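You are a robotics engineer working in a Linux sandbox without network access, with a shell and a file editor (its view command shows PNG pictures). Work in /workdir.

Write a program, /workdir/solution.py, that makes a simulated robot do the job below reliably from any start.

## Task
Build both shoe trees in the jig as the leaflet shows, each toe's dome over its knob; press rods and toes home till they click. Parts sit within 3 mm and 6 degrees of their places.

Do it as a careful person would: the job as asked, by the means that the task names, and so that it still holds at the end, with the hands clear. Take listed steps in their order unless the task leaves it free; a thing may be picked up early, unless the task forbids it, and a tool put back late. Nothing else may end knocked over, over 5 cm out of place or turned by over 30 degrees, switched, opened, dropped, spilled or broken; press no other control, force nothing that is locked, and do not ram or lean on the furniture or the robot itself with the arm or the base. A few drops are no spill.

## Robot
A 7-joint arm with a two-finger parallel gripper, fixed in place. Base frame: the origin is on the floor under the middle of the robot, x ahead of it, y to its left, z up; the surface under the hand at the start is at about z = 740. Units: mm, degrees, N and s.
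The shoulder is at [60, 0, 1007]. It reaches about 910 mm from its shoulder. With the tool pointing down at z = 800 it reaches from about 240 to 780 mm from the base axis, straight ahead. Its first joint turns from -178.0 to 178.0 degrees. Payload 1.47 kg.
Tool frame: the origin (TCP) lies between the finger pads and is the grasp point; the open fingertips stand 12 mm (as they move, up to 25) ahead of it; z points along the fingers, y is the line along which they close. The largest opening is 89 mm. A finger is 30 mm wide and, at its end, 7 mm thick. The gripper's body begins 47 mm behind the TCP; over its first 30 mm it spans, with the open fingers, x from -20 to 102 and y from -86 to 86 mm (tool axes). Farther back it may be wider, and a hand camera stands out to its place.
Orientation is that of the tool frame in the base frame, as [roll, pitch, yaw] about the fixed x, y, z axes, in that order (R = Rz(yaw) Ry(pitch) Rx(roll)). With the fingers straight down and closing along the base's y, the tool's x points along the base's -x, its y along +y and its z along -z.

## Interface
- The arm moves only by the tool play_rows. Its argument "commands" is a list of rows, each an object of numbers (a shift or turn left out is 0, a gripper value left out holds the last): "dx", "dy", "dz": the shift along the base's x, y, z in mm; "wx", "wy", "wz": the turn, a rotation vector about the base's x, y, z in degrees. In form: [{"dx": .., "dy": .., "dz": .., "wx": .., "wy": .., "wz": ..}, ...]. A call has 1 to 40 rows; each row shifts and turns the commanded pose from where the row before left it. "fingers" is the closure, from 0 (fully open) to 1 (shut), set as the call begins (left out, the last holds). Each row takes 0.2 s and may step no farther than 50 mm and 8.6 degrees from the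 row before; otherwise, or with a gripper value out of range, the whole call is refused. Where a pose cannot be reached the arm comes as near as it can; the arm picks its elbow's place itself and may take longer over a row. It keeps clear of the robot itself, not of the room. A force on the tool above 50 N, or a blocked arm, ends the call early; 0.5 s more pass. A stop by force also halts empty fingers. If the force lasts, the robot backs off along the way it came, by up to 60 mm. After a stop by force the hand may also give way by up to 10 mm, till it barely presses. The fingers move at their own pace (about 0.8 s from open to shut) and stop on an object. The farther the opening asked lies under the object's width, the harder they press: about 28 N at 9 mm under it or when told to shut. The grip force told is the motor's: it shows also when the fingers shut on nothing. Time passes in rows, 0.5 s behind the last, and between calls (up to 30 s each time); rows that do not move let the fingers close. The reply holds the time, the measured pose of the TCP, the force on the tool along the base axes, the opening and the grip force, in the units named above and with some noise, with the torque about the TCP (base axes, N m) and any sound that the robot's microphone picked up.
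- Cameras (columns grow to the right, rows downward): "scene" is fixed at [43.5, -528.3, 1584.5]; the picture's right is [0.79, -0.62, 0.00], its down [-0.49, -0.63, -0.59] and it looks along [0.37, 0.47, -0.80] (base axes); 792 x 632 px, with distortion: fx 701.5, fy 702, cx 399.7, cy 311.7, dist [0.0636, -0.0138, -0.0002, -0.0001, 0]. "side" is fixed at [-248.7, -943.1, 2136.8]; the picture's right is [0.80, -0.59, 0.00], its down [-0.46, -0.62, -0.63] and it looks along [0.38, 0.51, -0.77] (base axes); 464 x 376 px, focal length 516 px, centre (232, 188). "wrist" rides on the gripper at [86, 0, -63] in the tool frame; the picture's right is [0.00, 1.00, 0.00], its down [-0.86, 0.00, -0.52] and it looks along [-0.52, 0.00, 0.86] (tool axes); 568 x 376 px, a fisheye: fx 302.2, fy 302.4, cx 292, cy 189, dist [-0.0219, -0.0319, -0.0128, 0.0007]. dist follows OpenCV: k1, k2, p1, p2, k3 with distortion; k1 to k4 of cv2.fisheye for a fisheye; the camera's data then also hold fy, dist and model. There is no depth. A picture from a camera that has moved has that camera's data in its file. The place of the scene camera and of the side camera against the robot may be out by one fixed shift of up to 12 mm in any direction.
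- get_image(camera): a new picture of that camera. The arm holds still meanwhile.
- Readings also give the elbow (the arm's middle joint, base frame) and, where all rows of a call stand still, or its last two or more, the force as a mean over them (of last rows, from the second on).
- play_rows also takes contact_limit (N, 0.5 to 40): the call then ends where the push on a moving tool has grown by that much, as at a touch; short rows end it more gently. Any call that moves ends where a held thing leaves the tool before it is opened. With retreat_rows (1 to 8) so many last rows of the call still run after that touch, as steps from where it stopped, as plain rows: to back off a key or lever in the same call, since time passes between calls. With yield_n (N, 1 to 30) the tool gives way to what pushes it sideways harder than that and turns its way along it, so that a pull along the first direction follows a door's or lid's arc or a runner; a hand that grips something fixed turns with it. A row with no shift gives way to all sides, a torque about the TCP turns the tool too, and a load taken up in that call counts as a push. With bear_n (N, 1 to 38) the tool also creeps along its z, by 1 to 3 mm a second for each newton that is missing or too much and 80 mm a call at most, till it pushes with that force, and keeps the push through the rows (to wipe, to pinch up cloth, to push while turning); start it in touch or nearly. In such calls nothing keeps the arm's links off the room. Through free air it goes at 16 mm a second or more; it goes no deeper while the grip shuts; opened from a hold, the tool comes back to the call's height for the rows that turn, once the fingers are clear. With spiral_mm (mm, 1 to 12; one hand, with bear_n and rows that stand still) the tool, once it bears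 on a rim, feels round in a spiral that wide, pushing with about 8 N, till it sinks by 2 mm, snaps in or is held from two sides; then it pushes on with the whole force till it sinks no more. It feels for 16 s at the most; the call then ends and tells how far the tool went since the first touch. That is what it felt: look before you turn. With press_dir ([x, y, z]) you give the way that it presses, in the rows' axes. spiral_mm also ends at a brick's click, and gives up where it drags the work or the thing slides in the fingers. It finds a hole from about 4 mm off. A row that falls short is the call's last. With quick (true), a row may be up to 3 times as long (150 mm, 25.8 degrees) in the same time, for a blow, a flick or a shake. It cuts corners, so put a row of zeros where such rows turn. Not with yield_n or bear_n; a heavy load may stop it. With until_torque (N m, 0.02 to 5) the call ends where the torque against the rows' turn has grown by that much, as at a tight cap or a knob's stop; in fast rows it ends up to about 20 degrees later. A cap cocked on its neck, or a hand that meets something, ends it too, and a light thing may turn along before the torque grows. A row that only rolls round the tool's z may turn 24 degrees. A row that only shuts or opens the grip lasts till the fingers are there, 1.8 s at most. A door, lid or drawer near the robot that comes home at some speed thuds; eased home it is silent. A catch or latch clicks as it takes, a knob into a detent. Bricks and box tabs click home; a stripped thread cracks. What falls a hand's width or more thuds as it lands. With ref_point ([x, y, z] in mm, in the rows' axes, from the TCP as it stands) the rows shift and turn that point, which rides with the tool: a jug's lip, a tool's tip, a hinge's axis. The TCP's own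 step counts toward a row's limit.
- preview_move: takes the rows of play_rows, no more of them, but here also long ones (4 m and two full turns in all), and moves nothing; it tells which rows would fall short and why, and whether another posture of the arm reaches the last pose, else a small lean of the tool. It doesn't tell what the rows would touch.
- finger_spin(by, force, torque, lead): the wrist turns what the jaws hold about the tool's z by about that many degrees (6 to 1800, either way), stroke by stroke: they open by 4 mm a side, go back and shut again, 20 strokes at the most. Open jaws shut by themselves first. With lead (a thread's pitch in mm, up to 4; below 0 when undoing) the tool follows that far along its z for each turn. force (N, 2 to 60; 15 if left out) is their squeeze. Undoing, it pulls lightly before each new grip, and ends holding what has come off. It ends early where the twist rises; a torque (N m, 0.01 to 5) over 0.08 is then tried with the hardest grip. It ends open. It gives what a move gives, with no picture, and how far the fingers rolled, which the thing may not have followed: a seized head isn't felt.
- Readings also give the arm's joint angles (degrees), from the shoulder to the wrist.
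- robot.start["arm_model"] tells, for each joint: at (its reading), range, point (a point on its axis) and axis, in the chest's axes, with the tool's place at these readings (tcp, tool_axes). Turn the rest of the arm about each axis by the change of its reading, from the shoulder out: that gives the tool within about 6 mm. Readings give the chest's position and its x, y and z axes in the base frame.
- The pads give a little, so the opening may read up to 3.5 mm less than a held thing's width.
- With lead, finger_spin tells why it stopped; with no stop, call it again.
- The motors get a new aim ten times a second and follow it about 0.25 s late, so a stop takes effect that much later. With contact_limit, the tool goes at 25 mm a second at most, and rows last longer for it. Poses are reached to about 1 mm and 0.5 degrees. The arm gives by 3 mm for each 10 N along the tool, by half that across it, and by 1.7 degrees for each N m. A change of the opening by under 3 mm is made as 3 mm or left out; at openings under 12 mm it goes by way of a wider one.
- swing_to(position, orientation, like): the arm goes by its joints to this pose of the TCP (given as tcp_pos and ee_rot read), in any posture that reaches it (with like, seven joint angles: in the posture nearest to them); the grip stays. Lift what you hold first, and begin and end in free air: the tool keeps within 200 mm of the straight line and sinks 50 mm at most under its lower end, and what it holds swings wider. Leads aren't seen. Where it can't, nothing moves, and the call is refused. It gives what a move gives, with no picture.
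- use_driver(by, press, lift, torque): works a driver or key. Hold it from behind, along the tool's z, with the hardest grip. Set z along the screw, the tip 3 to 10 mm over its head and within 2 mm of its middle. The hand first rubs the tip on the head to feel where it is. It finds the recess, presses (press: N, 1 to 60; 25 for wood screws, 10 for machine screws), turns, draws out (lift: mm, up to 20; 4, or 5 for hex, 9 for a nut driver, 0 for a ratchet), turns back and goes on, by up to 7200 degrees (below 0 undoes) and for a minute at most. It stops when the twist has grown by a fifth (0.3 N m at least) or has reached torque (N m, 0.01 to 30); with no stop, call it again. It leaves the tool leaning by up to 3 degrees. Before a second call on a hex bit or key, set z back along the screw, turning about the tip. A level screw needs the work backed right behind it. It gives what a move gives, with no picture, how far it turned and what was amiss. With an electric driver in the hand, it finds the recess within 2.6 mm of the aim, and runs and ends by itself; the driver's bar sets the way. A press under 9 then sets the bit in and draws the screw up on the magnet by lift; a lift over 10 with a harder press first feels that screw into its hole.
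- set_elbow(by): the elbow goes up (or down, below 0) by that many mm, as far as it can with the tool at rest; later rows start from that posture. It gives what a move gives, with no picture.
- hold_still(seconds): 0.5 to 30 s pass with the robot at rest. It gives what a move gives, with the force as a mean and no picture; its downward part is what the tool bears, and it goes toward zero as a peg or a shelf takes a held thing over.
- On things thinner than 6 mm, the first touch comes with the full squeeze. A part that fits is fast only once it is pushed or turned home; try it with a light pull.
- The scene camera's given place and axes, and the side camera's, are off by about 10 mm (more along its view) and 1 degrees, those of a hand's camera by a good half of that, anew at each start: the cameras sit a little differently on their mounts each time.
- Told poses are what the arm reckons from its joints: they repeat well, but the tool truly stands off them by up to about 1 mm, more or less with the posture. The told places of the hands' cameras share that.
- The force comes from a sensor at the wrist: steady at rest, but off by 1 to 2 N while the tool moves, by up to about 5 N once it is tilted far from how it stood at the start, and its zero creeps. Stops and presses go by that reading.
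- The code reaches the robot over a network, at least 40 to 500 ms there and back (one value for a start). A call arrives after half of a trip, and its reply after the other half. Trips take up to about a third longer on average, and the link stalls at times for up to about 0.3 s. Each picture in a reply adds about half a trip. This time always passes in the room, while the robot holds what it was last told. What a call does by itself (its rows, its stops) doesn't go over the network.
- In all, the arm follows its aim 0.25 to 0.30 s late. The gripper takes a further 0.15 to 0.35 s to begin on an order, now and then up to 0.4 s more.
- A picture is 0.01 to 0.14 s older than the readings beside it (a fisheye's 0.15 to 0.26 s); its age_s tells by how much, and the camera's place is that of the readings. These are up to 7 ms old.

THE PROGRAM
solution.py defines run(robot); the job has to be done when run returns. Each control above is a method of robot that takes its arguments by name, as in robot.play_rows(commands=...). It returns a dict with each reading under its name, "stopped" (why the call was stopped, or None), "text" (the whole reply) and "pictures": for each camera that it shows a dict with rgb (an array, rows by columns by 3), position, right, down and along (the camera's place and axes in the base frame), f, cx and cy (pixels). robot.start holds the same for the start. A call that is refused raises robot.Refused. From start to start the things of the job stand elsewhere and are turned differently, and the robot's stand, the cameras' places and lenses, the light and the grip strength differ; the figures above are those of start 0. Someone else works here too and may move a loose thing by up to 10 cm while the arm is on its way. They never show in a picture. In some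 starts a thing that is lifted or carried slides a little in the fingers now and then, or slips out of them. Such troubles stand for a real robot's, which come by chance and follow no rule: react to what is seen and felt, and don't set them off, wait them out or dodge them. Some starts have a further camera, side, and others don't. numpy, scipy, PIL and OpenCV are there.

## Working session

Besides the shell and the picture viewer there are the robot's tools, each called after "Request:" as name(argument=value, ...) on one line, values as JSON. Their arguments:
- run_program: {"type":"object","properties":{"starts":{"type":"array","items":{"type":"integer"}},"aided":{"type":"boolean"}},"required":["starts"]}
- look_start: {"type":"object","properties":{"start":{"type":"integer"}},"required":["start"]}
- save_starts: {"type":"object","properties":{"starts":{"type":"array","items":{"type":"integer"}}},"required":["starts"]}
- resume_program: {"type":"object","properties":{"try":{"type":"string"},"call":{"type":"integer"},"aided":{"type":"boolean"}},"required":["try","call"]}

Start 0 reads:
t: 0.0
tcp_pos: [461.6, -32.8, 1035.8]
ee_rot: [179.8, -0.1, -179.9]
ft_force: [0.0, 0.0, 0.0]
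torque: [0.0, 0.0, 0.0]
gripper_width: 88.8
finger_force: 0.0
joint angles: [80.0, 59.8, -119.9, 116.2, 49.5, 99.6, 132.0]
elbow: [147.0, 228.0, 1177.0]
chest position: [-0.1, 0.0, 1007.0]
chest axes: [[1.0, 0.0004, 0.0], [-0.0004, 1.0, 0.0], [0.0, 0.0, 1.0]]
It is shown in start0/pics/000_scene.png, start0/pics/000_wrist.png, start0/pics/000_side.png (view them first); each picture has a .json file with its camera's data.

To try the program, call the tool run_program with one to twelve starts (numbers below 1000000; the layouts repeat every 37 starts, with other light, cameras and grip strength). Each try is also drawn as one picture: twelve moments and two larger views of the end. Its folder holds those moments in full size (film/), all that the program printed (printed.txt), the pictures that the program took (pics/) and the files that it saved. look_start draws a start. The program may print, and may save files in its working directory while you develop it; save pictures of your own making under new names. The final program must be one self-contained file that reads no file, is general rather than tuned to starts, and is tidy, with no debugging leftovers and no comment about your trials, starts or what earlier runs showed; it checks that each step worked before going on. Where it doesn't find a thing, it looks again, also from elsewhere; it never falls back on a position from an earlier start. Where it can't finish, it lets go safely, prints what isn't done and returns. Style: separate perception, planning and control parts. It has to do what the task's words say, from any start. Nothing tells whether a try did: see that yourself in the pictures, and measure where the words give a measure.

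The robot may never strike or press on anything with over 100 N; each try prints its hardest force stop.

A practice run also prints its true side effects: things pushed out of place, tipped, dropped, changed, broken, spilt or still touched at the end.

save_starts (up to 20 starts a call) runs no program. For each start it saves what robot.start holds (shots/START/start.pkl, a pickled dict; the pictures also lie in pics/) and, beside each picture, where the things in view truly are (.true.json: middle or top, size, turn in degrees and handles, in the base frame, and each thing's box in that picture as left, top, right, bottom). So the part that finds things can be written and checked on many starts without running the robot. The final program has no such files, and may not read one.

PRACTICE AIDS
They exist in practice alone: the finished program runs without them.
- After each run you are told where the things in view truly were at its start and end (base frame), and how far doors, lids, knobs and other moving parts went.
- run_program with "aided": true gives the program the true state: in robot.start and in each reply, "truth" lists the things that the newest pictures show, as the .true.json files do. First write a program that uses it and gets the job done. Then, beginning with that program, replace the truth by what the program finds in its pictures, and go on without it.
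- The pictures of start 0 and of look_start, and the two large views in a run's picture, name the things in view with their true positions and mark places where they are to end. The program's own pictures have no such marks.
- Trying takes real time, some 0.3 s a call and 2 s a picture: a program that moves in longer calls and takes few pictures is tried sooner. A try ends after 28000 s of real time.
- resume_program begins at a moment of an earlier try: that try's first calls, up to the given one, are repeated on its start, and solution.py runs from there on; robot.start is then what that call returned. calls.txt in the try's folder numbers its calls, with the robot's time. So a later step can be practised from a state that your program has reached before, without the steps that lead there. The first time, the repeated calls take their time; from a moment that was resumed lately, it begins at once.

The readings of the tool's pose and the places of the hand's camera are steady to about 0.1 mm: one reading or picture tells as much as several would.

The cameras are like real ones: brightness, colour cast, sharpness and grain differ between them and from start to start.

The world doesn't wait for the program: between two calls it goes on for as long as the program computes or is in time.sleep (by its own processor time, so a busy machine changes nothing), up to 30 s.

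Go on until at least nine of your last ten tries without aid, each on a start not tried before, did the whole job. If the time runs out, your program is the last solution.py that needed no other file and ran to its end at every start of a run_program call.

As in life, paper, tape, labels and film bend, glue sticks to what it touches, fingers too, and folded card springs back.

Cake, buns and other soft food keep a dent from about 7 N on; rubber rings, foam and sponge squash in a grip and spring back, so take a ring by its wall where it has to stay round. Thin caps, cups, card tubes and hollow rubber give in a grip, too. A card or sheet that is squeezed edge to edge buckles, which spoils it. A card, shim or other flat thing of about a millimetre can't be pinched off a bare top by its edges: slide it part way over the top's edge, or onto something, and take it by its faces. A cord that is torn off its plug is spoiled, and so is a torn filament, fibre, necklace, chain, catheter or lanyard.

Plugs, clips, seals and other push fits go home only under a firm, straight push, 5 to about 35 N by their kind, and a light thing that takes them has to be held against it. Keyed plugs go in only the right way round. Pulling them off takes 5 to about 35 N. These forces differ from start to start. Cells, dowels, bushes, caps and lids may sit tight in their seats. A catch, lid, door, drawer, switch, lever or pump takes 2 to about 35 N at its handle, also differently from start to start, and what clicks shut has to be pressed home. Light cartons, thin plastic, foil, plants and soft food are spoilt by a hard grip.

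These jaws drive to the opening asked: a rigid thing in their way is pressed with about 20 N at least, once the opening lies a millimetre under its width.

```bash
cd /workdir; ls -laR . | head -50; for f in start0/pics/*.json; do echo $f; cat $f; echo; done; nproc; free -g; python3 -c "import cv2, scipy, numpy, sys; print(cv2.__version__, scipy.__version__, numpy.__version__, sys.version)"
```

```text
.:
total 16
drwxr-xr-x  4 agent agent 4096 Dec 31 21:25 .
drwxr-xr-x 22 root  root  4096 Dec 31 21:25 ..
drwxr-xr-x  2 agent agent 4096 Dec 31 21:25 pics
drwxr-xr-x  3 agent agent 4096 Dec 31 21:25 start0

./pics:
total 8
drwxr-xr-x 2 agent agent 4096 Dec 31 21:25 .
drwxr-xr-x 4 agent agent 4096 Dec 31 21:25 ..

./start0:
total 12
drwxr-xr-x 3 agent agent 4096 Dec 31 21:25 .
drwxr-xr-x 4 agent agent 4096 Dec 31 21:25 ..
drwxr-xr-x 2 agent agent 4096 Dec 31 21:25 pics

./start0/pics:
total 1172
drwxr-xr-x 2 agent agent   4096 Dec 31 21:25 .
drwxr-xr-x 3 agent agent   4096 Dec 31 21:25 ..
-rw-r--r-- 1 agent agent    275 Jan  1  1970 000_scene.json
-rw-r--r-- 1 agent agent 607984 Jan  1  1970 000_scene.png
-rw-r--r-- 1 agent agent    197 Jan  1  1970 000_side.json
-rw-r--r-- 1 agent agent 253528 Jan  1  1970 000_side.png
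-rw-r--r-- 1 agent agent    270 Jan  1  1970 000_wrist.json
-rw-r--r-- 1 agent agent 314274 Jan  1  1970 000_wrist.png
start0/pics/000_scene.json
{"position": [43.5, -528.3, 1584.5], "right": [0.7885, -0.6151, 0.0], "down": [-0.4948, -0.6343, -0.594], "along": [0.3654, 0.4683, -0.8045], "f": 701.5, "cx": 399.7, "cy": 311.7, "fy": 702.0, "dist": [0.0636, -0.0138, -0.0002, -0.0001, 0], "model": "radial", "age_s": 0.026}
start0/pics/000_side.json
{"position": [-248.7, -943.1, 2136.8], "right": [0.8041, -0.5944, 0.0], "down": [-0.4596, -0.6218, -0.6341], "along": [0.377, 0.5099, -0.7732], "f": 516.5, "cx": 232.0, "cy": 188.0, "age_s": 0.038}
start0/pics/000_wrist.json
{"position": [376.0, -33.0, 1099.8], "right": [-0.001, 1.0, 0.0021], "down": [0.856, -0.0003, 0.5171], "along": [0.5171, 0.0024, -0.8559], "f": 302.2, "cx": 292.0, "cy": 189.0, "fy": 302.4, "dist": [-0.0219, -0.0319, -0.0128, 0.0007], "model": "fisheye", "age_s": 0.201}
2
               total        used        free      shared  buff/cache   available
Mem:               3           0           3           0           0           3
Swap:              0           0           0
4.12.0 1.16.1 2.3.5 3.13.15 (main, Aug  5 2026, 12:25:43) [GCC 15.3.0]
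```

View /workdir/start0/pics/000_scene.png

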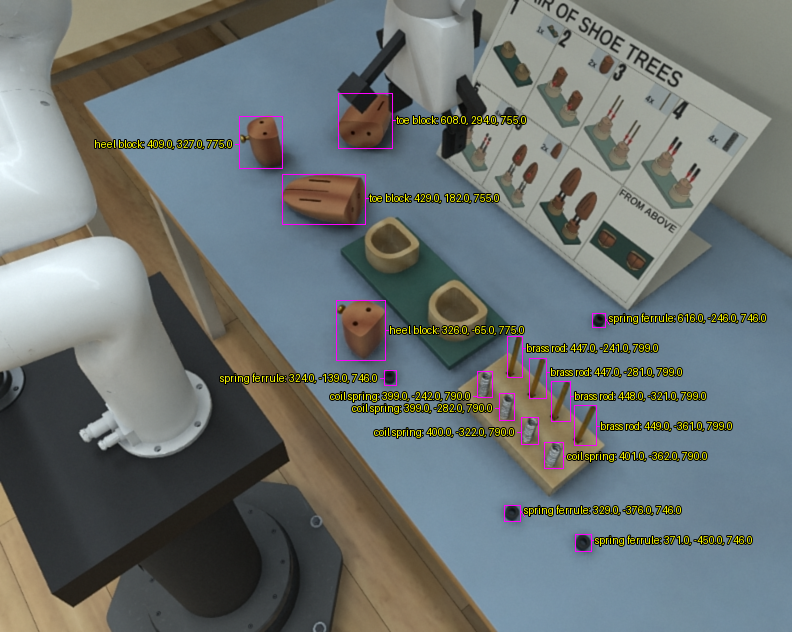

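View /workdir/start0/pics/000_wrist.png

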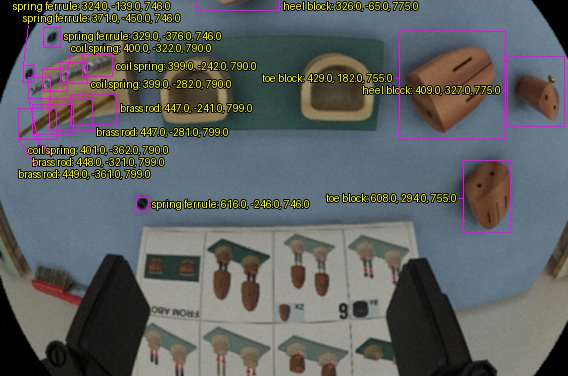

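View /workdir/start0/pics/000_side.png

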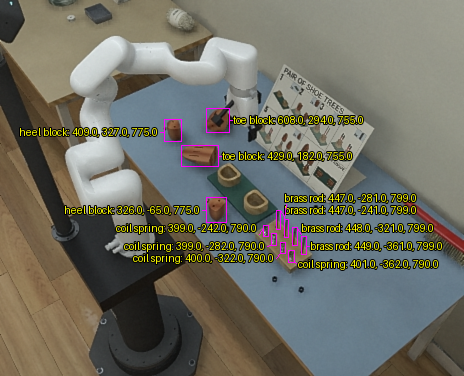

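Request:
save_starts(starts=[0,1,2,3,4,5,6,7,8,9,10,11,12,13,14,15,16,17,18,19])

```text
shots/0: start.pkl, pics/000_scene.true.json, pics/000_wrist.true.json, pics/000_side.true.json
shots/1: start.pkl, pics/000_scene.true.json, pics/000_wrist.true.json, pics/000_side.true.json
shots/2: start.pkl, pics/000_scene.true.json, pics/000_wrist.true.json, pics/000_side.true.json
shots/3: start.pkl, pics/000_scene.true.json, pics/000_wrist.true.json, pics/000_side.true.json
shots/4: start.pkl, pics/000_scene.true.json, pics/000_wrist.true.json, pics/000_side.true.json
shots/5: start.pkl, pics/000_scene.true.json, pics/000_wrist.true.json, pics/000_side.true.json
shots/6: start.pkl, pics/000_scene.true.json, pics/000_wrist.true.json, pics/000_side.true.json
shots/7: start.pkl, pics/000_scene.true.json, pics/000_wrist.true.json, pics/000_side.true.json
shots/8: start.pkl, pics/000_scene.true.json, pics/000_wrist.true.json, pics/000_side.true.json
shots/9: start.pkl, pics/000_scene.true.json, pics/000_wrist.true.json, pics/000_side.true.json
shots/10: start.pkl, pics/000_scene.true.json, pics/000_wrist.true.json, pics/000_side.true.json
shots/11: start.pkl, pics/000_scene.true.json, pics/000_wrist.true.json, pics/000_side.true.json
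shots/12: start.pkl, pics/000_scene.true.json, pics/000_wrist.true.json, pics/000_side.true.json
shots/13: start.pkl, pics/000_scene.true.json, pics/000_wrist.true.json, pics/000_side.true.json
shots/14: start.pkl, pics/000_scene.true.json, pics/000_wrist.true.json, pics/000_side.true.json
shots/15: start.pkl, pics/000_scene.true.json, pics/000_wrist.true.json, pics/000_side.true.json
shots/16: start.pkl, pics/000_scene.true.json, pics/000_wrist.true.json, pics/000_side.true.json
shots/17: start.pkl, pics/000_scene.true.json, pics/000_wrist.true.json, pics/000_side.true.json
shots/18: start.pkl, pics/000_scene.true.json, pics/000_wrist.true.json, pics/000_side.true.json
shots/19: start.pkl, pics/000_scene.true.json, pics/000_wrist.true.json, pics/000_side.true.json
```

```bash
cd /workdir; ls shots/0 shots/0/pics; cat shots/0/pics/000_scene.true.json; echo; python3 -c "
import pickle
d=pickle.load(open('shots/0/start.pkl','rb'))
for k,v in d.items():
    if k=='pictures':
        for c,p in v.items(): print(c,{a:(b if a!='rgb' else b.shape) for a,b in p.items()})
    else: print(k,v)
"
```

```text
shots/0:
pics
start.pkl

shots/0/pics:
000_scene.json
000_scene.png
000_scene.true.json
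000_side.json
000_side.png
000_side.true.json
000_wrist.json
000_wrist.png
000_wrist.true.json
{"time_s": 0.0, "things": [{"name": "heel block", "centre": [326.0, -65.0, 775.0], "size": [54.0, 60.0, 70.0], "yaw": -164.0, "tilt": 0, "foot_top_z": [740.0, 810.0], "box": [336, 300, 385, 360]}, {"name": "coil spring", "centre": [399.0, -242.0, 790.0], "size": [14.0, 14.0, 45.0], "yaw": 91.0, "tilt": 0, "foot_top_z": [768.0, 813.0], "box": [477, 371, 492, 397]}, {"name": "spring ferrule", "centre": [324.0, -139.0, 746.0], "size": [16.0, 16.0, 12.0], "yaw": -2.0, "tilt": 0, "foot_top_z": [740.0, 752.0], "box": [384, 370, 396, 385]}, {"name": "coil spring", "centre": [399.0, -282.0, 790.0], "size": [14.0, 14.0, 45.0], "yaw": 91.0, "tilt": 0, "foot_top_z": [768.0, 813.0], "box": [499, 393, 514, 420]}, {"name": "spring ferrule", "centre": [329.0, -376.0, 746.0], "size": [16.0, 16.0, 12.0], "yaw": -7.0, "tilt": 0, "foot_top_z": [740.0, 752.0], "box": [504, 505, 520, 521]}, {"name": "heel block", "centre": [409.0, 327.0, 775.0], "size": [54.0, 60.0, 70.0], "yaw": -110.0, "tilt": 0, "foot_top_z": [740.0, 810.0], "box": [239, 116, 282, 168]}, {"name": "coil spring", "centre": [400.0, -322.0, 790.0], "size": [14.0, 14.0, 45.0], "yaw": 91.0, "tilt": 0, "foot_top_z": [768.0, 813.0], "box": [521, 417, 538, 444]}, {"name": "spring ferrule", "centre": [371.0, -450.0, 746.0], "size": [16.0, 16.0, 12.0], "yaw": -52.0, "tilt": 0, "foot_top_z": [740.0, 752.0], "box": [575, 534, 591, 551]}, {"name": "coil spring", "centre": [401.0, -362.0, 790.0], "size": [14.0, 14.0, 45.0], "yaw": 91.0, "tilt": 0, "foot_top_z": [768.0, 813.0], "box": [544, 442, 563, 468]}, {"name": "spring ferrule", "centre": [616.0, -246.0, 746.0], "size": [16.0, 16.0, 12.0], "yaw": -108.0, "tilt": 0, "foot_top_z": [740.0, 752.0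], "box": [592, 313, 605, 327]}, {"name": "brass rod", "centre": [447.0, -241.0, 799.0], "size": [7.0, 7.0, 109.0], "yaw": 91.0, "tilt": 0, "foot_top_z": [745.0, 854.0], "box": [507, 336, 522, 377]}, {"name": "brass rod", "centre": [447.0, -281.0, 799.0], "size": [7.0, 7.0, 109.0], "yaw": 91.0, "tilt": 0, "foot_top_z": [745.0, 854.0], "box": [529, 358, 546, 398]}, {"name": "toe block", "centre": [429.0, 182.0, 755.0], "size": [78.0, 47.0, 126.0], "yaw": -146.0, "tilt": 103, "foot_top_z": [713.0, 796.0], "box": [282, 174, 365, 224]}, {"name": "brass rod", "centre": [448.0, -321.0, 799.0], "size": [7.0, 7.0, 109.0], "yaw": 91.0, "tilt": 0, "foot_top_z": [745.0, 854.0], "box": [551, 381, 570, 421]}, {"name": "brass rod", "centre": [449.0, -361.0, 799.0], "size": [7.0, 7.0, 109.0], "yaw": 91.0, "tilt": 0, "foot_top_z": [745.0, 854.0], "box": [574, 405, 596, 445]}, {"name": "toe block", "centre": [608.0, 294.0, 755.0], "size": [78.0, 47.0, 126.0], "yaw": 131.0, "tilt": 103, "foot_top_z": [713.0, 796.0], "box": [338, 93, 392, 148]}]}
stopped None
text t: 0.0
tcp_pos: [461.6, -32.8, 1035.8]
ee_rot: [179.8, -0.1, -179.9]
ft_force: [0.0, 0.0, 0.0]
torque: [0.0, 0.0, 0.0]
gripper_width: 88.8
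finger_force: 0.0
joint angles: [80.0, 59.8, -119.9, 116.2, 49.5, 99.6, 132.0]
elbow: [147.0, 228.0, 1177.0]
chest position: [-0.1, 0.0, 1007.0]
chest axes: [[1.0, 0.0004, 0.0], [-0.0004, 1.0, 0.0], [0.0, 0.0, 1.0]]
t 0.0
tcp_pos [461.6, -32.8, 1035.8]
ee_rot [179.8, -0.1, -179.9]
ft_force [0.0, 0.0, 0.0]
torque [0.0, 0.0, 0.0]
gripper_width 88.8
finger_force 0.0
joint angles [80.0, 59.8, -119.9, 116.2, 49.5, 99.6, 132.0]
elbow [147.0, 228.0, 1177.0]
chest position [-0.1, 0.0, 1007.0]
chest axes [[1.0, 0.0004, 0.0], [-0.0004, 1.0, 0.0], [0.0, 0.0, 1.0]]
scene {'position': array([  43.5, -528.3, 1584.5]), 'right': array([ 0.7885, -0.6151,  0.    ]), 'down': array([-0.4948, -0.6343, -0.594 ]), 'along': array([ 0.3654,  0.4683, -0.8045]), 'f': 701.5, 'cx': 399.7, 'cy': 311.7, 'fy': 702.0, 'dist': array([ 0.0636, -0.0138, -0.0002, -0.0001,  0.    ]), 'model': 'radial', 'age_s': 0.026, 'rgb': (632, 792, 3)}
wrist {'position': array([ 376. ,  -33. , 1099.8]), 'right': array([-0.001 ,  1.    ,  0.0021]), 'down': array([ 8.560e-01, -3.000e-04,  5.171e-01]), 'along': array([ 0.5171,  0.0024, -0.8559]), 'f': 302.2, 'cx': 292.0, 'cy': 189.0, 'fy': 302.4, 'dist': array([-0.0219, -0.0319, -0.0128,  0.0007]), 'model': 'fisheye', 'age_s': 0.201, 'rgb': (376, 568, 3)}
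side {'position': array([-248.7, -943.1, 2136.8]), 'right': array([ 0.8041, -0.5944,  0.    ]), 'down': array([-0.4596, -0.6218, -0.6341]), 'along': array([ 0.377 ,  0.5099, -0.7732]), 'f': 516.5, 'cx': 232.0, 'cy': 188.0, 'age_s': 0.038, 'rgb': (376, 464, 3)}
arm_model {'at': [79.96, 59.77, -119.87, 116.25, 49.48, 99.59, 131.97], 'range': [[-175.0, 175.0], [-116.0, 118.0], [-175.0, 175.0], [-3.0, 181.0], [-175.0, 175.0], [-95.0, 178.0], [-175.0, 175.0]], 'point': [[60.0, 0.0, 0.0], [60.0, 0.0, 0.0], [104.1, 249.3, 147.5], [146.7, 228.4, 170.1], [411.0, 22.7, 275.8], [411.0, 22.7, 275.8], [461.7, -33.4, 178.5]], 'axis': [[0.0, 0.0, 1.0], [-0.9847, 0.1743, 0.0], [0.1506, 0.8508, 0.5035], [0.5665, 0.3431, -0.7492], [0.66, -0.7333, 0.1632], [0.7431, 0.6692, 0.0012], [-0.0014, 0.0034, -1.0]], 'slides': [False, False, False, False, False, False, False], 'tcp': [461.5, -32.9, 28.7], 'tool_axes': [[-1.0, -0.0005, 0.0014], [-0.0005, 1.0, 0.0034], [-0.0014, 0.0034, -1.0]]}
```

View /workdir/shots/0/pics/000_scene.png

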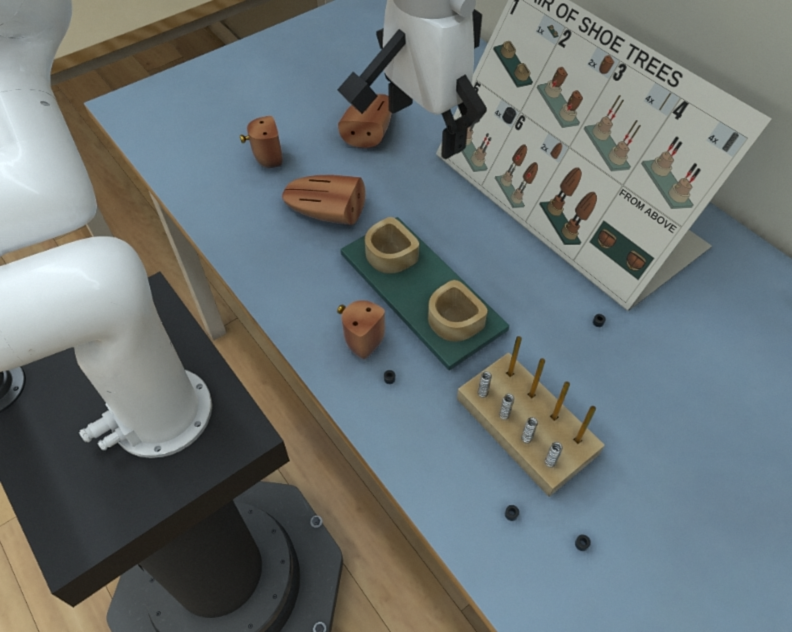

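```bash
cd /workdir; mkdir -p dev out; cat > dev/mont.py <<'E'
import sys, cv2, numpy as np
def mont(files, out, cols, scale=1.0, labels=None):
    ims=[cv2.imread(f) if isinstance(f,str) else f for f in files]
    ims=[cv2.resize(i,None,fx=scale,fy=scale,interpolation=cv2.INTER_AREA if scale<1 else cv2.INTER_CUBIC) for i in ims]
    h=max(i.shape[0] for i in ims); w=max(i.shape[1] for i in ims)
    rows=(len(ims)+cols-1)//cols
    M=np.zeros((rows*h,cols*w,3),np.uint8)
    for k,i in enumerate(ims):
        r,c=divmod(k,cols); M[r*h:r*h+i.shape[0],c*w:c*w+i.shape[1]]=i
        if labels: cv2.putText(M,str(labels[k]),(c*w+3,r*h+14),0,0.5,(0,255,255),1)
    cv2.imwrite(out,M)
if __name__=='__main__':
    mont(sys.argv[4:],sys.argv[1],int(sys.argv[2]),float(sys.argv[3]),[f.split('/')[-1][:-4] for f in sys.argv[4:]])
E
python3 dev/mont.py out/m1.png 3 0.75 shots/{1,2,3,4,5,6}/pics/000_scene.png; python3 dev/mont.py out/m2.png 3 1 shots/{0,1,2,3,4,5,6,7,8}/pics/000_wrist.png
```

```text
(no output)
```

View /workdir/out/m1.png

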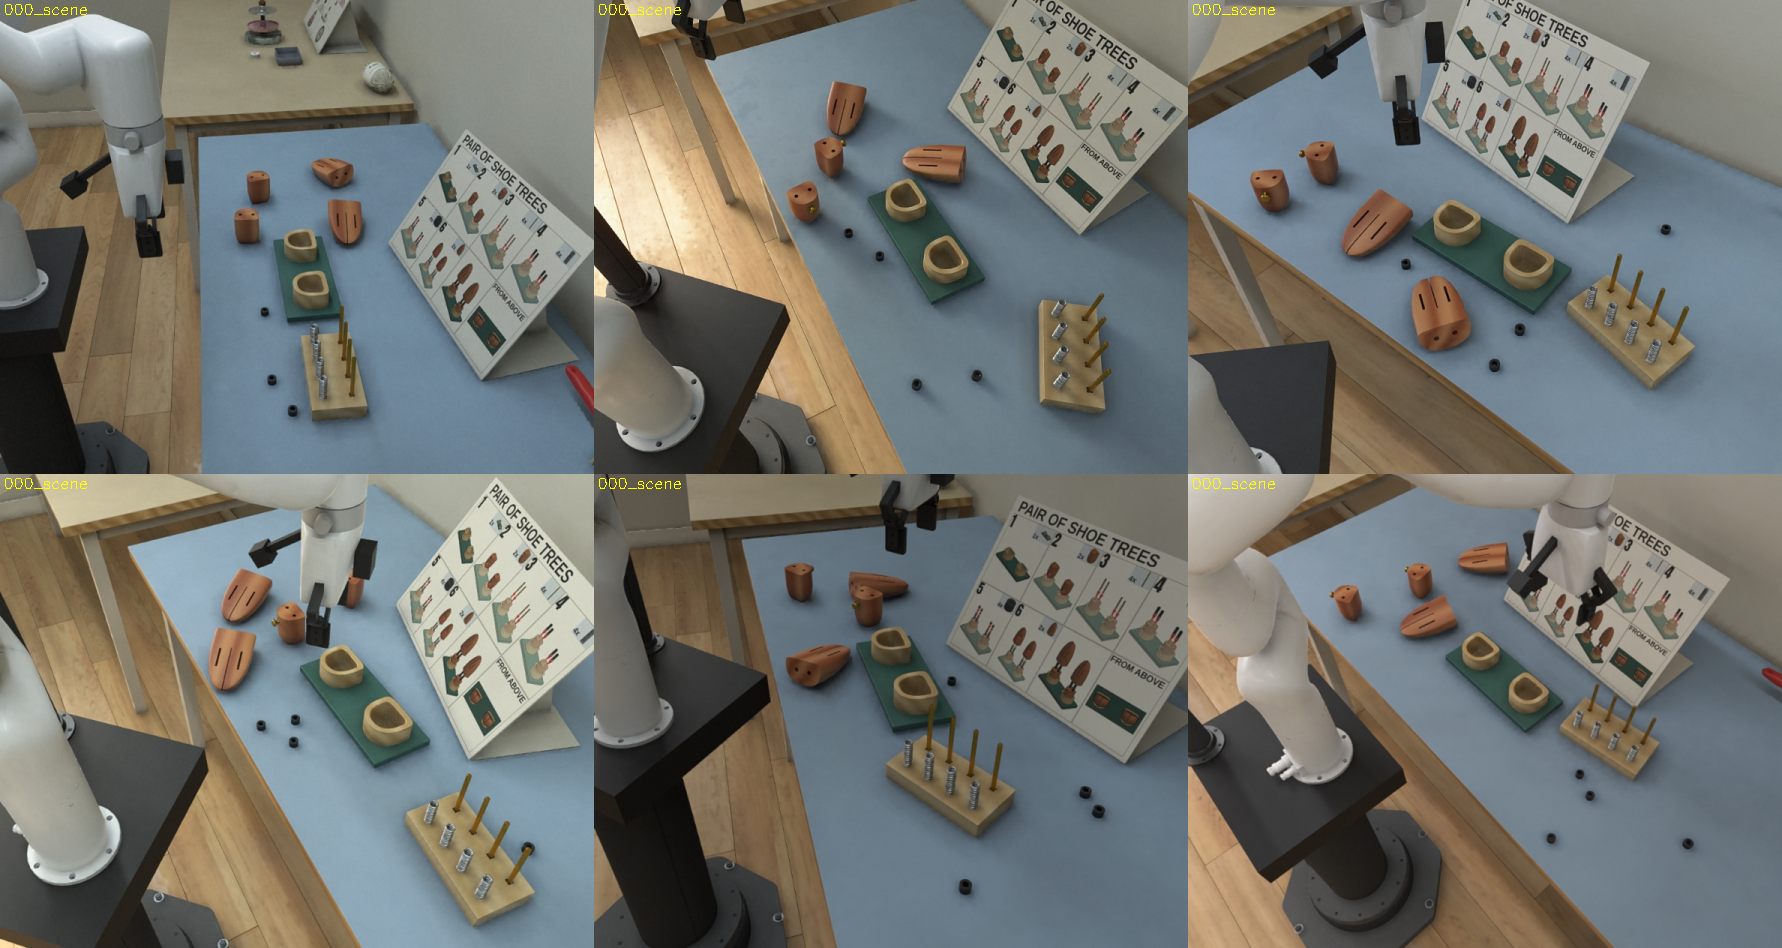

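View /workdir/out/m2.png

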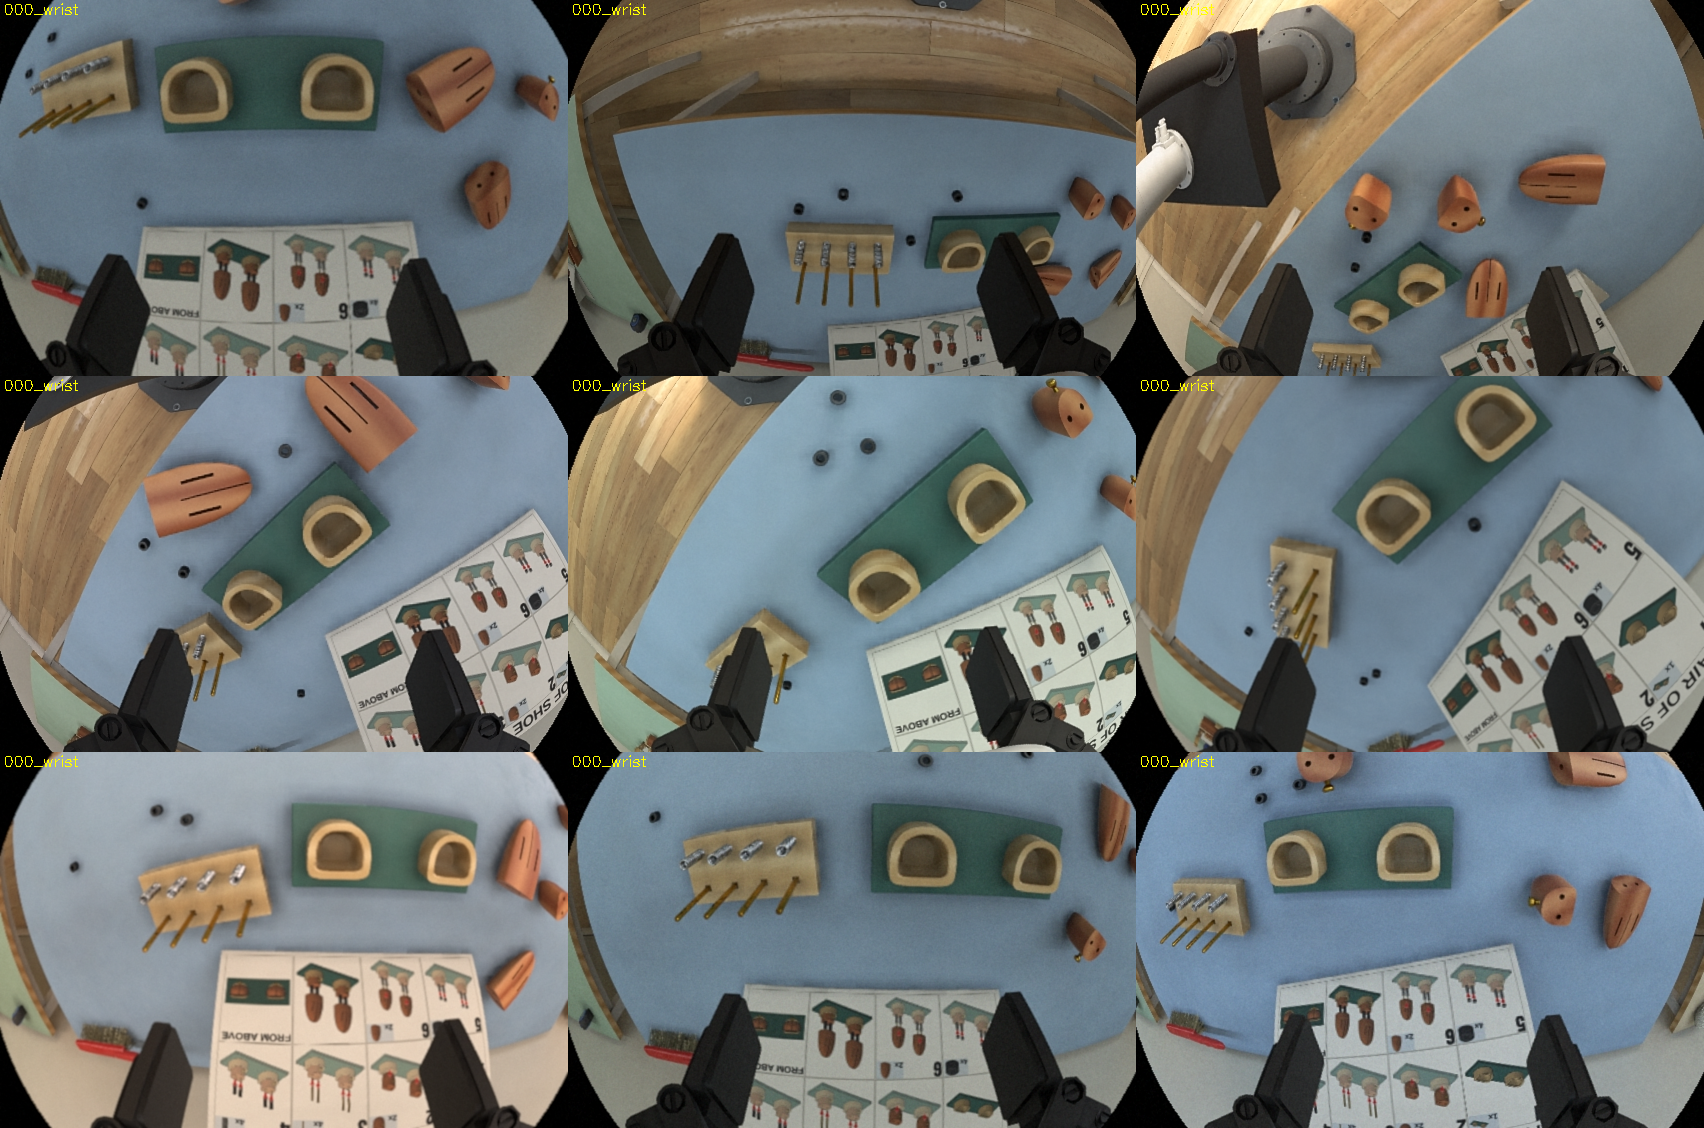

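Request:
save_starts(starts=[20,21,22,23,24,25,26,27,28,29,30,31,32,33,34,35,36])

```text
shots/20: start.pkl, pics/000_scene.true.json, pics/000_wrist.true.json, pics/000_side.true.json
shots/21: start.pkl, pics/000_scene.true.json, pics/000_wrist.true.json, pics/000_side.true.json
shots/22: start.pkl, pics/000_scene.true.json, pics/000_wrist.true.json, pics/000_side.true.json
shots/23: start.pkl, pics/000_scene.true.json, pics/000_wrist.true.json, pics/000_side.true.json
shots/24: start.pkl, pics/000_scene.true.json, pics/000_wrist.true.json, pics/000_side.true.json
shots/25: start.pkl, pics/000_scene.true.json, pics/000_wrist.true.json, pics/000_side.true.json
shots/26: start.pkl, pics/000_scene.true.json, pics/000_wrist.true.json, pics/000_side.true.json
shots/27: start.pkl, pics/000_scene.true.json, pics/000_wrist.true.json, pics/000_side.true.json
shots/28: start.pkl, pics/000_scene.true.json, pics/000_wrist.true.json, pics/000_side.true.json
shots/29: start.pkl, pics/000_scene.true.json, pics/000_wrist.true.json, pics/000_side.true.json
shots/30: start.pkl, pics/000_scene.true.json, pics/000_wrist.true.json, pics/000_side.true.json
shots/31: start.pkl, pics/000_scene.true.json, pics/000_wrist.true.json, pics/000_side.true.json
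shots/32: start.pkl, pics/000_scene.true.json, pics/000_wrist.true.json, pics/000_side.true.json
shots/33: start.pkl, pics/000_scene.true.json, pics/000_wrist.true.json, pics/000_side.true.json
shots/34: start.pkl, pics/000_scene.true.json, pics/000_wrist.true.json, pics/000_side.true.json
shots/35: start.pkl, pics/000_scene.true.json, pics/000_wrist.true.json, pics/000_side.true.json
shots/36: start.pkl, pics/000_scene.true.json, pics/000_wrist.true.json, pics/000_side.true.json
```

```bash
cd /workdir; cat > dev/truth.py <<'E'
import json, glob, pickle, numpy as np
def truth(s):
    T={}
    for f in glob.glob(f'/workdir/shots/{s}/pics/*.true.json'):
        for t in json.load(open(f))['things']:
            T[(t['name'],tuple(t['centre']))]=t
    return sorted(T.values(),key=lambda t:(t['name'],t['centre'][1]))
def start(s): return pickle.load(open(f'/workdir/shots/{s}/start.pkl','rb'))
if __name__=='__main__':
  for s in range(37):
    T=truth(s); d=start(s)
    g=lambda n:[t for t in T if t['name']==n]
    print(s,'tcp',np.round(d['tcp_pos']).astype(int).tolist(),'z',g('heel block')[0]['foot_top_z'][0],'H',[(int(t['centre'][0]),int(t['centre'][1]),int(t['yaw'])) for t in g('heel block')],'T',[(int(t['centre'][0]),int(t['centre'][1]),int(t['yaw'])) for t in g('toe block')],'F',[(int(t['centre'][0]),int(t['centre'][1])) for t in g('spring ferrule')],'R',[(int(t['centre'][0]),int(t['centre'][1]),int(t['yaw'])) for t in g('brass rod')[:1]], len(T))
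  print({(t['name'],tuple(t['size']),t['tilt']) for s in range(37) for t in truth(s)})
E
python3 dev/truth.py
```

```text
0 tcp [462, -33, 1036] z 740.0 H [(326, -65, -164), (409, 327, -110)] T [(429, 182, -146), (608, 294, 131)] F [(371, -450), (329, -376), (616, -246), (324, -139)] R [(449, -361, 91)] 16
1 tcp [389, -297, 1060] z 740.0 H [(541, 117, 173), (576, 284, -168)] T [(764, 110, -6), (773, 370, -157)] F [(579, -391), (552, -321), (643, -211), (555, -146)] R [(678, -390, 88)] 16
2 tcp [-13, 484, 1061] z 740.0 H [(130, 403, 52), (130, 539, 150)] T [(324, 602, -87), (95, 685, 9)] F [(421, 151), (508, 195), (289, 359), (216, 390)] R [(676, 219, 99)] 16
3 tcp [310, 363, 1038] z 740.0 H [(51, 510, -1), (129, 588, -106)] T [(329, 244, -170), (229, 425, -43)] F [(405, 142), (451, 198), (282, 348), (741, 376)] R [(665, 138, 122)] 16
4 tcp [339, 312, 986] z 740.0 H [(208, 518, -43), (288, 679, -101)] T [(132, 405, 11), (86, 593, -5)] F [(680, 185), (302, 269), (237, 287), (289, 318)] R [(653, 114, 131)] 16
5 tcp [404, 304, 1033] z 740.0 H [(226, 458, -12), (49, 495, 171)] T [(244, 284, 178), (189, 588, 139)] F [(664, -26), (777, 182), (751, 210), (467, 363)] R [(637, 128, 166)] 16
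6 tcp [449, -223, 1072] z 740.0 H [(482, 245, -166), (309, 290, -145)] T [(427, 135, -108), (664, 209, -135)] F [(452, -580), (278, -418), (391, -408), (409, -365)] R [(541, -404, 99)] 16
7 tcp [442, -138, 1038] z 740.0 H [(558, 206, 61), (405, 343, 9)] T [(362, 243, 92), (416, 475, 35)] F [(378, -428), (276, -290), (340, -70), (302, 66)] R [(487, -339, 92)] 16
8 tcp [453, 96, 1069] z 740.0 H [(336, -17, 98), (504, 256, 1)] T [(305, 321, -171), (537, 414, 98)] F [(512, -410), (314, -143), (359, -135), (350, -72)] R [(530, -344, 83)] 16
9 tcp [374, 124, 988] z 740.0 H [(289, 217, 13), (67, 440, -155)] T [(433, 479, 134), (248, 481, -47)] F [(733, 50), (740, 150), (399, 163), (556, 354)] R [(650, 129, 156)] 16
10 tcp [289, 369, 1041] z 740.0 H [(619, 440, -23), (324, 442, 123)] T [(178, 528, -114), (383, 604, -1)] F [(726, -16), (778, 188), (733, 297), (404, 304)] R [(694, 101, 169)] 16
11 tcp [480, 53, 1028] z 740.0 H [(601, 76, 165), (313, 381, -129)] T [(409, 161, 38), (444, 349, 162)] F [(337, -400), (355, -190), (281, -187), (334, -89)] R [(531, -435, 119)] 16
12 tcp [453, 94, 1082] z 740.0 H [(220, 344, -5), (263, 679, 176)] T [(115, 538, 117), (-20, 693, -53)] F [(587, 140), (396, 186), (737, 189), (493, 525)] R [(665, 215, 131)] 16
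13 tcp [435, 309, 1010] z 740.0 H [(87, 559, 177), (268, 689, 118)] T [(244, 477, 109), (371, 619, -116)] F [(576, 77), (326, 263), (252, 332), (627, 470)] R [(708, 124, 144)] 16
14 tcp [372, 275, 1074] z 740.0 H [(6, 618, 93), (71, 793, 176)] T [(146, 542, 85), (266, 695, 105)] F [(373, 198), (377, 244), (284, 276), (631, 310)] R [(613, 244, 142)] 16
15 tcp [241, 446, 1082] z 740.0 H [(248, 293, 48), (319, 558, 169)] T [(216, 428, -43), (160, 637, -129)] F [(468, 150), (372, 225), (588, 351), (505, 421)] R [(770, 171, 132)] 16
16 tcp [148, 421, 1004] z 740.0 H [(280, 519, -79), (176, 636, 142)] T [(267, 355, -116), (353, 663, -154)] F [(739, -25), (557, 39), (572, 168), (440, 220)] R [(784, 170, 114)] 16
17 tcp [454, 138, 994] z 740.0 H [(259, 252, -75), (316, 506, 35)] T [(460, 428, -32), (164, 441, 89)] F [(674, 42), (381, 84), (350, 138), (522, 189)] R [(694, 191, 129)] 16
18 tcp [437, 190, 1074] z 740.0 H [(440, 439, 154), (152, 616, -150)] T [(197, 427, 67), (318, 497, -90)] F [(620, -87), (463, 27), (327, 165), (305, 238)] R [(779, 161, 167)] 16
19 tcp [190, 315, 1044] z 740.0 H [(289, 309, 19), (183, 414, 161)] T [(351, 591, 138), (187, 598, 40)] F [(592, 9), (737, 44), (792, 300), (618, 415)] R [(649, 127, 147)] 16
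20 tcp [368, 135, 1088] z 740.0 H [(437, 555, -135), (56, 706, 20)] T [(179, 409, 61), (264, 609, 53)] F [(479, 108), (405, 216), (508, 277), (264, 355)] R [(717, 234, 108)] 16
21 tcp [226, 459, 1034] z 740.0 H [(203, 394, 10), (269, 609, 62)] T [(479, 523, 94), (122, 533, 38)] F [(576, 12), (505, 188), (418, 222), (300, 332)] R [(756, 185, 111)] 16
22 tcp [443, 299, 1018] z 740.0 H [(238, 374, 47), (186, 521, 99)] T [(329, 581, -86), (167, 771, 66)] F [(757, 258), (414, 288), (354, 320), (689, 355)] R [(702, 157, 113)] 16
23 tcp [460, 47, 1039] z 740.0 H [(458, 412, -69), (177, 574, -11)] T [(232, 289, 48), (277, 409, -148)] F [(612, -55), (338, 125), (370, 190), (653, 244)] R [(701, -4, 131)] 16
24 tcp [273, 316, 1048] z 740.0 H [(248, 544, 59), (336, 675, -97)] T [(90, 506, -2), (250, 789, -49)] F [(562, 128), (503, 278), (633, 380), (645, 500)] R [(727, 231, 144)] 16
25 tcp [295, -281, 1007] z 740.0 H [(376, -90, 10), (716, 220, 113)] T [(391, 22, -77), (731, 70, 130)] F [(468, -624), (469, -533), (425, -384), (658, -157)] R [(598, -506, 68)] 16
26 tcp [376, 98, 1066] z 740.0 H [(141, 602, -100), (361, 670, 5)] T [(454, 601, 136), (225, 755, -153)] F [(737, 187), (388, 280), (354, 354), (531, 479)] R [(635, 281, 171)] 16
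27 tcp [415, -10, 1031] z 740.0 H [(366, 137, 160), (336, 280, 173)] T [(533, 337, 177), (311, 426, -95)] F [(398, -231), (502, -207), (430, -185), (589, 77)] R [(644, -185, 72)] 16
28 tcp [410, 136, 989] z 740.0 H [(494, 33, -84), (609, 75, -174)] T [(331, 134, 95), (512, 196, -37)] F [(305, -481), (623, -268), (297, -225), (338, -93)] R [(486, -496, 104)] 16
29 tcp [382, 333, 1060] z 740.0 H [(149, 459, -158), (356, 577, 78)] T [(41, 542, 15), (193, 609, -104)] F [(493, 114), (309, 239), (579, 354), (550, 429)] R [(785, 214, 147)] 16
30 tcp [462, 268, 991] z 740.0 H [(723, 66, -69), (471, 236, -122)] T [(685, 372, 139), (689, 513, -112)] F [(642, -153), (470, -137), (716, -4), (432, 110)] R [(672, -314, 122)] 16
31 tcp [455, -85, 1019] z 740.0 H [(274, -175, 65), (326, -57, -115)] T [(476, 102, 39), (531, 347, 99)] F [(292, -509), (572, -446), (551, -177), (617, -167)] R [(481, -516, 98)] 16
32 tcp [376, 187, 1013] z 740.0 H [(344, 264, -96), (523, 452, -112)] T [(608, 26, -95), (588, 198, 149)] F [(287, -174), (296, -122), (346, 75), (290, 105)] R [(552, -274, 99)] 16
33 tcp [70, 469, 992] z 740.0 H [(383, 216, -5), (258, 487, 25)] T [(91, 519, -112), (269, 687, 1)] F [(515, 6), (547, 77), (443, 178), (606, 310)] R [(654, 145, 137)] 16
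34 tcp [403, 227, 1070] z 740.0 H [(684, 28, 160), (502, 413, -60)] T [(384, 1, -57), (718, 178, 149)] F [(361, -256), (442, -247), (717, -204), (386, -96)] R [(616, -348, 92)] 16
35 tcp [105, 403, 1074] z 740.0 H [(266, 299, 84), (221, 431, 21)] T [(339, 537, -155), (211, 662, -42)] F [(418, 93), (508, 129), (419, 205), (653, 284)] R [(714, 156, 140)] 16
36 tcp [483, 227, 1005] z 740.0 H [(177, 312, 121), (139, 541, -167)] T [(398, 548, 92), (265, 657, 127)] F [(393, 119), (409, 167), (623, 301), (565, 363)] R [(722, 139, 131)] 16
{('heel block', (54.0, 60.0, 70.0), 0), ('spring ferrule', (16.0, 16.0, 12.0), 0), ('brass rod', (7.0, 7.0, 109.0), 0), ('coil spring', (14.0, 14.0, 45.0), 0), ('toe block', (78.0, 47.0, 126.0), 0), ('toe block', (78.0, 47.0, 126.0), 103)}
```

```bash
cd /workdir; cat > dev/lib.py <<'E'
import numpy as np, cv2
from scipy.spatial.transform import Rotation as Rot

def unit(v):
    v=np.asarray(v,float); return v/np.linalg.norm(v)
def rz(a): return Rot.from_euler('z',a,degrees=True).as_matrix()
def rpy(R): return Rot.from_matrix(R).as_euler('xyz',degrees=True)
def from_rpy(e): return Rot.from_euler('xyz',e,degrees=True).as_matrix()
DOWN=np.diag([-1.,1.,-1.])
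def down(yaw,pitch=0.):
    # pitch>0: fingers lean forward (away from camera side)
    return rz(yaw)@Rot.from_euler('y',-pitch,degrees=True).as_matrix()@DOWN
CAM_P=np.array([86.,0,-63]); CAM_R=np.array([[0,1,0],[-0.8565,0,-0.516],[-0.516,0,0.8565]]).T

class Cam:
    def __init__(s,d):
        s.p=np.array(d['position'],float); s.R=np.array([d['right'],d['down'],d['along']],float).T
        u,_,vt=np.linalg.svd(s.R); s.R=u@vt
        s.K=np.array([[d['f'],0,d['cx']],[0,d.get('fy',d['f']),d['cy']],[0,0,1.]])
        s.fish=d.get('model')=='fisheye'; s.D=np.array(d.get('dist',np.zeros(5)),float)
    def proj(s,P):
        P=np.asarray(P,float); Q=(P.reshape(-1,3)-s.p)@s.R
        if s.fish:
            r=np.hypot(Q[:,0],Q[:,1])+1e-9; th=np.arctan2(r,Q[:,2]); t2=th*th
            d=th*(1+t2*(s.D[0]+t2*(s.D[1]+t2*(s.D[2]+t2*s.D[3]))))
            xy=Q[:,:2]*(d/r)[:,None]
            uv=xy*[s.K[0,0],s.K[1,1]]+s.K[:2,2]
        else:
            uv=cv2.projectPoints(Q,np.zeros(3),np.zeros(3),s.K,s.D)[0][:,0]
        return uv.reshape(P.shape[:-1]+(2,))
    def ray(s,uv):
        uv=np.asarray(uv,float); q=uv.reshape(-1,2)
        if s.fish:
            xy=(q-s.K[:2,2])/[s.K[0,0],s.K[1,1]]; d=np.hypot(*xy.T)+1e-12; th=d.copy()
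            for _ in range(12):
                t2=th*th; th=d/(1+t2*(s.D[0]+t2*(s.D[1]+t2*(s.D[2]+t2*s.D[3]))))
            v=np.c_[xy*(np.sin(th)/d)[:,None],np.cos(th)]
        else:
            xy=cv2.undistortPoints(q[:,None],s.K,s.D)[:,0]; v=np.c_[xy,np.ones(len(xy))]; v/=np.linalg.norm(v,axis=1)[:,None]
        return (v@s.R.T).reshape(uv.shape[:-1]+(3,))
    def hit(s,uv,z):
        v=s.ray(uv); return s.p+v*((z-s.p[2])/v[...,2])[...,None]

class Arm:
    def __init__(s,robot):
        s.r=robot; s.last=robot.start; s.p=np.array(s.last['tcp_pos']); s.R=from_rpy(s.last['ee_rot'])
    def rows(s,p,R,v=45.,w=8.):
        d=np.asarray(p,float)-s.p; rv=Rot.from_matrix(R@s.R.T).as_rotvec(degrees=True)
        n=int(max(1,np.ceil(np.linalg.norm(d)/v),np.ceil(np.linalg.norm(rv)/w)))
        return [dict(zip(('dx','dy','dz','wx','wy','wz'),map(float,np.r_[d,rv]/n)))]*n
    def take(s,r):
        s.last=r; s.p=np.array(r['tcp_pos']); s.R=from_rpy(r['ee_rot']); return r
    def go(s,p,R=None,v=45.,w=8.,**k):
        R=s.R if R is None else R
        rows=s.rows(p,R,v,w)
        for i in range(0,len(rows),40):
            r=s.take(s.r.play_rows(commands=rows[i:i+40],**k))
            if r['stopped']: break
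        return r
    def look(s,target,dist,yaw,elev):
        # camera looks at target from azimuth yaw, elevation elev
        R=down(yaw,90-elev-31.07); a=R@CAM_R[:,2]
        return s.go(np.asarray(target)-a*dist-R@CAM_P,R)
E
python3 - <<'E'
import sys; sys.path.insert(0,'dev')
from lib import *; from truth import *
d=start(0); c=Cam(d['pictures']['scene']); w=Cam(d['pictures']['wrist'])
print(c.hit([[630,308],[437,153],[711,246]],740))
print(w.hit([[144,227],[413,222]],740))
R=from_rpy(d['ee_rot']); print(R.T@w.R, R.T@(w.p-d['tcp_pos']))
print(c.hit([[391,237],[458,301]],790), w.hit([[197,93],[338,88]],790))
for s in range(0,37,4):
    d=start(s);w=Cam(d['pictures']['wrist']);R=from_rpy(d['ee_rot']); print(np.round((R.T@w.R).ravel(),3), np.round(R.T@(w.p-d['tcp_pos']),1), w.K[[0,1,0,1],[0,1,2,2]], w.D,d['pictures']['wrist']['rgb'].shape,d['pictures']['scene']['rgb'].shape, d['chest position'], d['arm_model']['point'][0])
E
```

```text
[[ 702.27369927 -242.70912752  740.        ]
 [ 696.56290602  200.3057828   740.        ]
 [ 896.16262113 -238.45558684  740.        ]]
[[ 667.65779048 -280.02402865  740.        ]
 [ 655.03635242  161.546043    740.        ]]
[[-7.49452921e-04 -8.55026232e-01 -5.18584209e-01]
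 [ 9.99998829e-01  5.13184652e-05 -1.52980107e-03]
 [ 1.33463299e-03 -5.18584748e-01  8.55025191e-01]] [ 85.71178933   0.17228057 -63.85028966]
[[ 480.99973576   54.06725362  790.        ]
 [ 481.40136503 -101.90836655  790.        ]] [[ 443.14860688 -133.95636684  790.        ]
 [ 440.6061082    15.54349926  790.        ]]
[-0.001 -0.855 -0.519  1.     0.    -0.002  0.001 -0.519  0.855] [ 85.7   0.2 -63.9] [302.2 302.4 292.  189. ] [-0.0219 -0.0319 -0.0128  0.0007] (376, 568, 3) (632, 792, 3) [-0.1, 0.0, 1007.0] [60.0, 0.0, 0.0]
[ 0.001 -0.856 -0.516  1.     0.001 -0.001  0.001 -0.516  0.856] [ 86.3  -1.  -64.2] [302.2 302.4 292.  189. ] [-0.0219 -0.0319 -0.0128  0.0007] (376, 568, 3) (632, 792, 3) [-0.1, -0.1, 1007.2] [60.0, 0.0, 0.0]
[-0.001 -0.857 -0.516  1.    -0.002  0.001 -0.002 -0.516  0.857] [ 85.5  -0.1 -64. ] [302.2 302.4 292.  189. ] [-0.0219 -0.0319 -0.0128  0.0007] (376, 568, 3) (632, 792, 3) [-0.1, -0.1, 1007.0] [60.0, 0.0, 0.0]
[-0.001 -0.856 -0.517  1.    -0.002  0.    -0.001 -0.517  0.856] [ 85.9   0.6 -64.1] [302.2 302.4 292.  189. ] [-0.0219 -0.0319 -0.0128  0.0007] (376, 568, 3) (632, 792, 3) [0.0, 0.0, 1007.0] [60.0, 0.0, 0.0]
[ 0.    -0.856 -0.517  1.     0.    -0.     0.    -0.517  0.856] [ 85.8   0.  -63.7] [302.2 302.4 292.  189. ] [-0.0219 -0.0319 -0.0128  0.0007] (376, 568, 3) (632, 792, 3) [-0.1, 0.1, 1007.1] [60.0, 0.0, 0.0]
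[ 0.    -0.855 -0.519  1.     0.001 -0.001  0.001 -0.519  0.855] [ 85.6  -0.4 -63.7] [302.2 302.4 292.  189. ] [-0.0219 -0.0319 -0.0128  0.0007] (376, 568, 3) (632, 792, 3) [-0.0, -0.1, 1006.9] [60.0, 0.0, 0.0]
[ 0.002 -0.855 -0.518  1.     0.001  0.002 -0.001 -0.518  0.855] [ 85.4  -0.1 -64.1] [302.2 302.4 292.  189. ] [-0.0219 -0.0319 -0.0128  0.0007] (376, 568, 3) (632, 792, 3) [-0.0, -0.0, 1007.1] [60.0, 0.0, 0.0]
[-0.001 -0.856 -0.517  1.    -0.001 -0.002  0.001 -0.517  0.856] [ 86.6   0.3 -64.1] [302.2 302.4 292.  189. ] [-0.0219 -0.0319 -0.0128  0.0007] (376, 568, 3) (632, 792, 3) [0.0, 0.1, 1007.1] [60.0, 0.0, 0.0]
[ 0.001 -0.856 -0.517  1.     0.001  0.001  0.    -0.517  0.856] [ 86.6  -0.8 -64. ] [302.2 302.4 292.  189. ] [-0.0219 -0.0319 -0.0128  0.0007] (376, 568, 3) (632, 792, 3) [-0.0, -0.2, 1007.0] [60.0, 0.0, 0.0]
[ 0.    -0.856 -0.517  1.     0.001 -0.     0.    -0.517  0.856] [ 86.   -0.7 -64. ] [302.2 302.4 292.  189. ] [-0.0219 -0.0319 -0.0128  0.0007] (376, 568, 3) (632, 792, 3) [-0.1, 0.1, 1007.0] [60.0, 0.0, 0.0]
```

```bash
cd /workdir; cat dev/lib.py > solution.py; cat >> solution.py <<'E'

def run(robot):
    a=Arm(robot)
    def snap(tag):
        r=robot.hold_still(seconds=0.5); r=robot.get_image(camera='wrist'); a.take(r); print(tag,r['tcp_pos'],r['ee_rot'],r['joint angles'],r['t'])
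        return r
    print(robot.play_rows(commands=[{'dz':5}])['text'])
    for y in (110,0,-110,-210):
        r=a.look([705,y,815],190,0,30); print(r['text']); print(r['pictures'].keys()); snap('leaf')
    for y in (-210,-110,0,110):
        a.look([755,y,920],190,0,30); snap('leaf2')
    print(snap('x')['text'])
E
```

```text
(no output)
```

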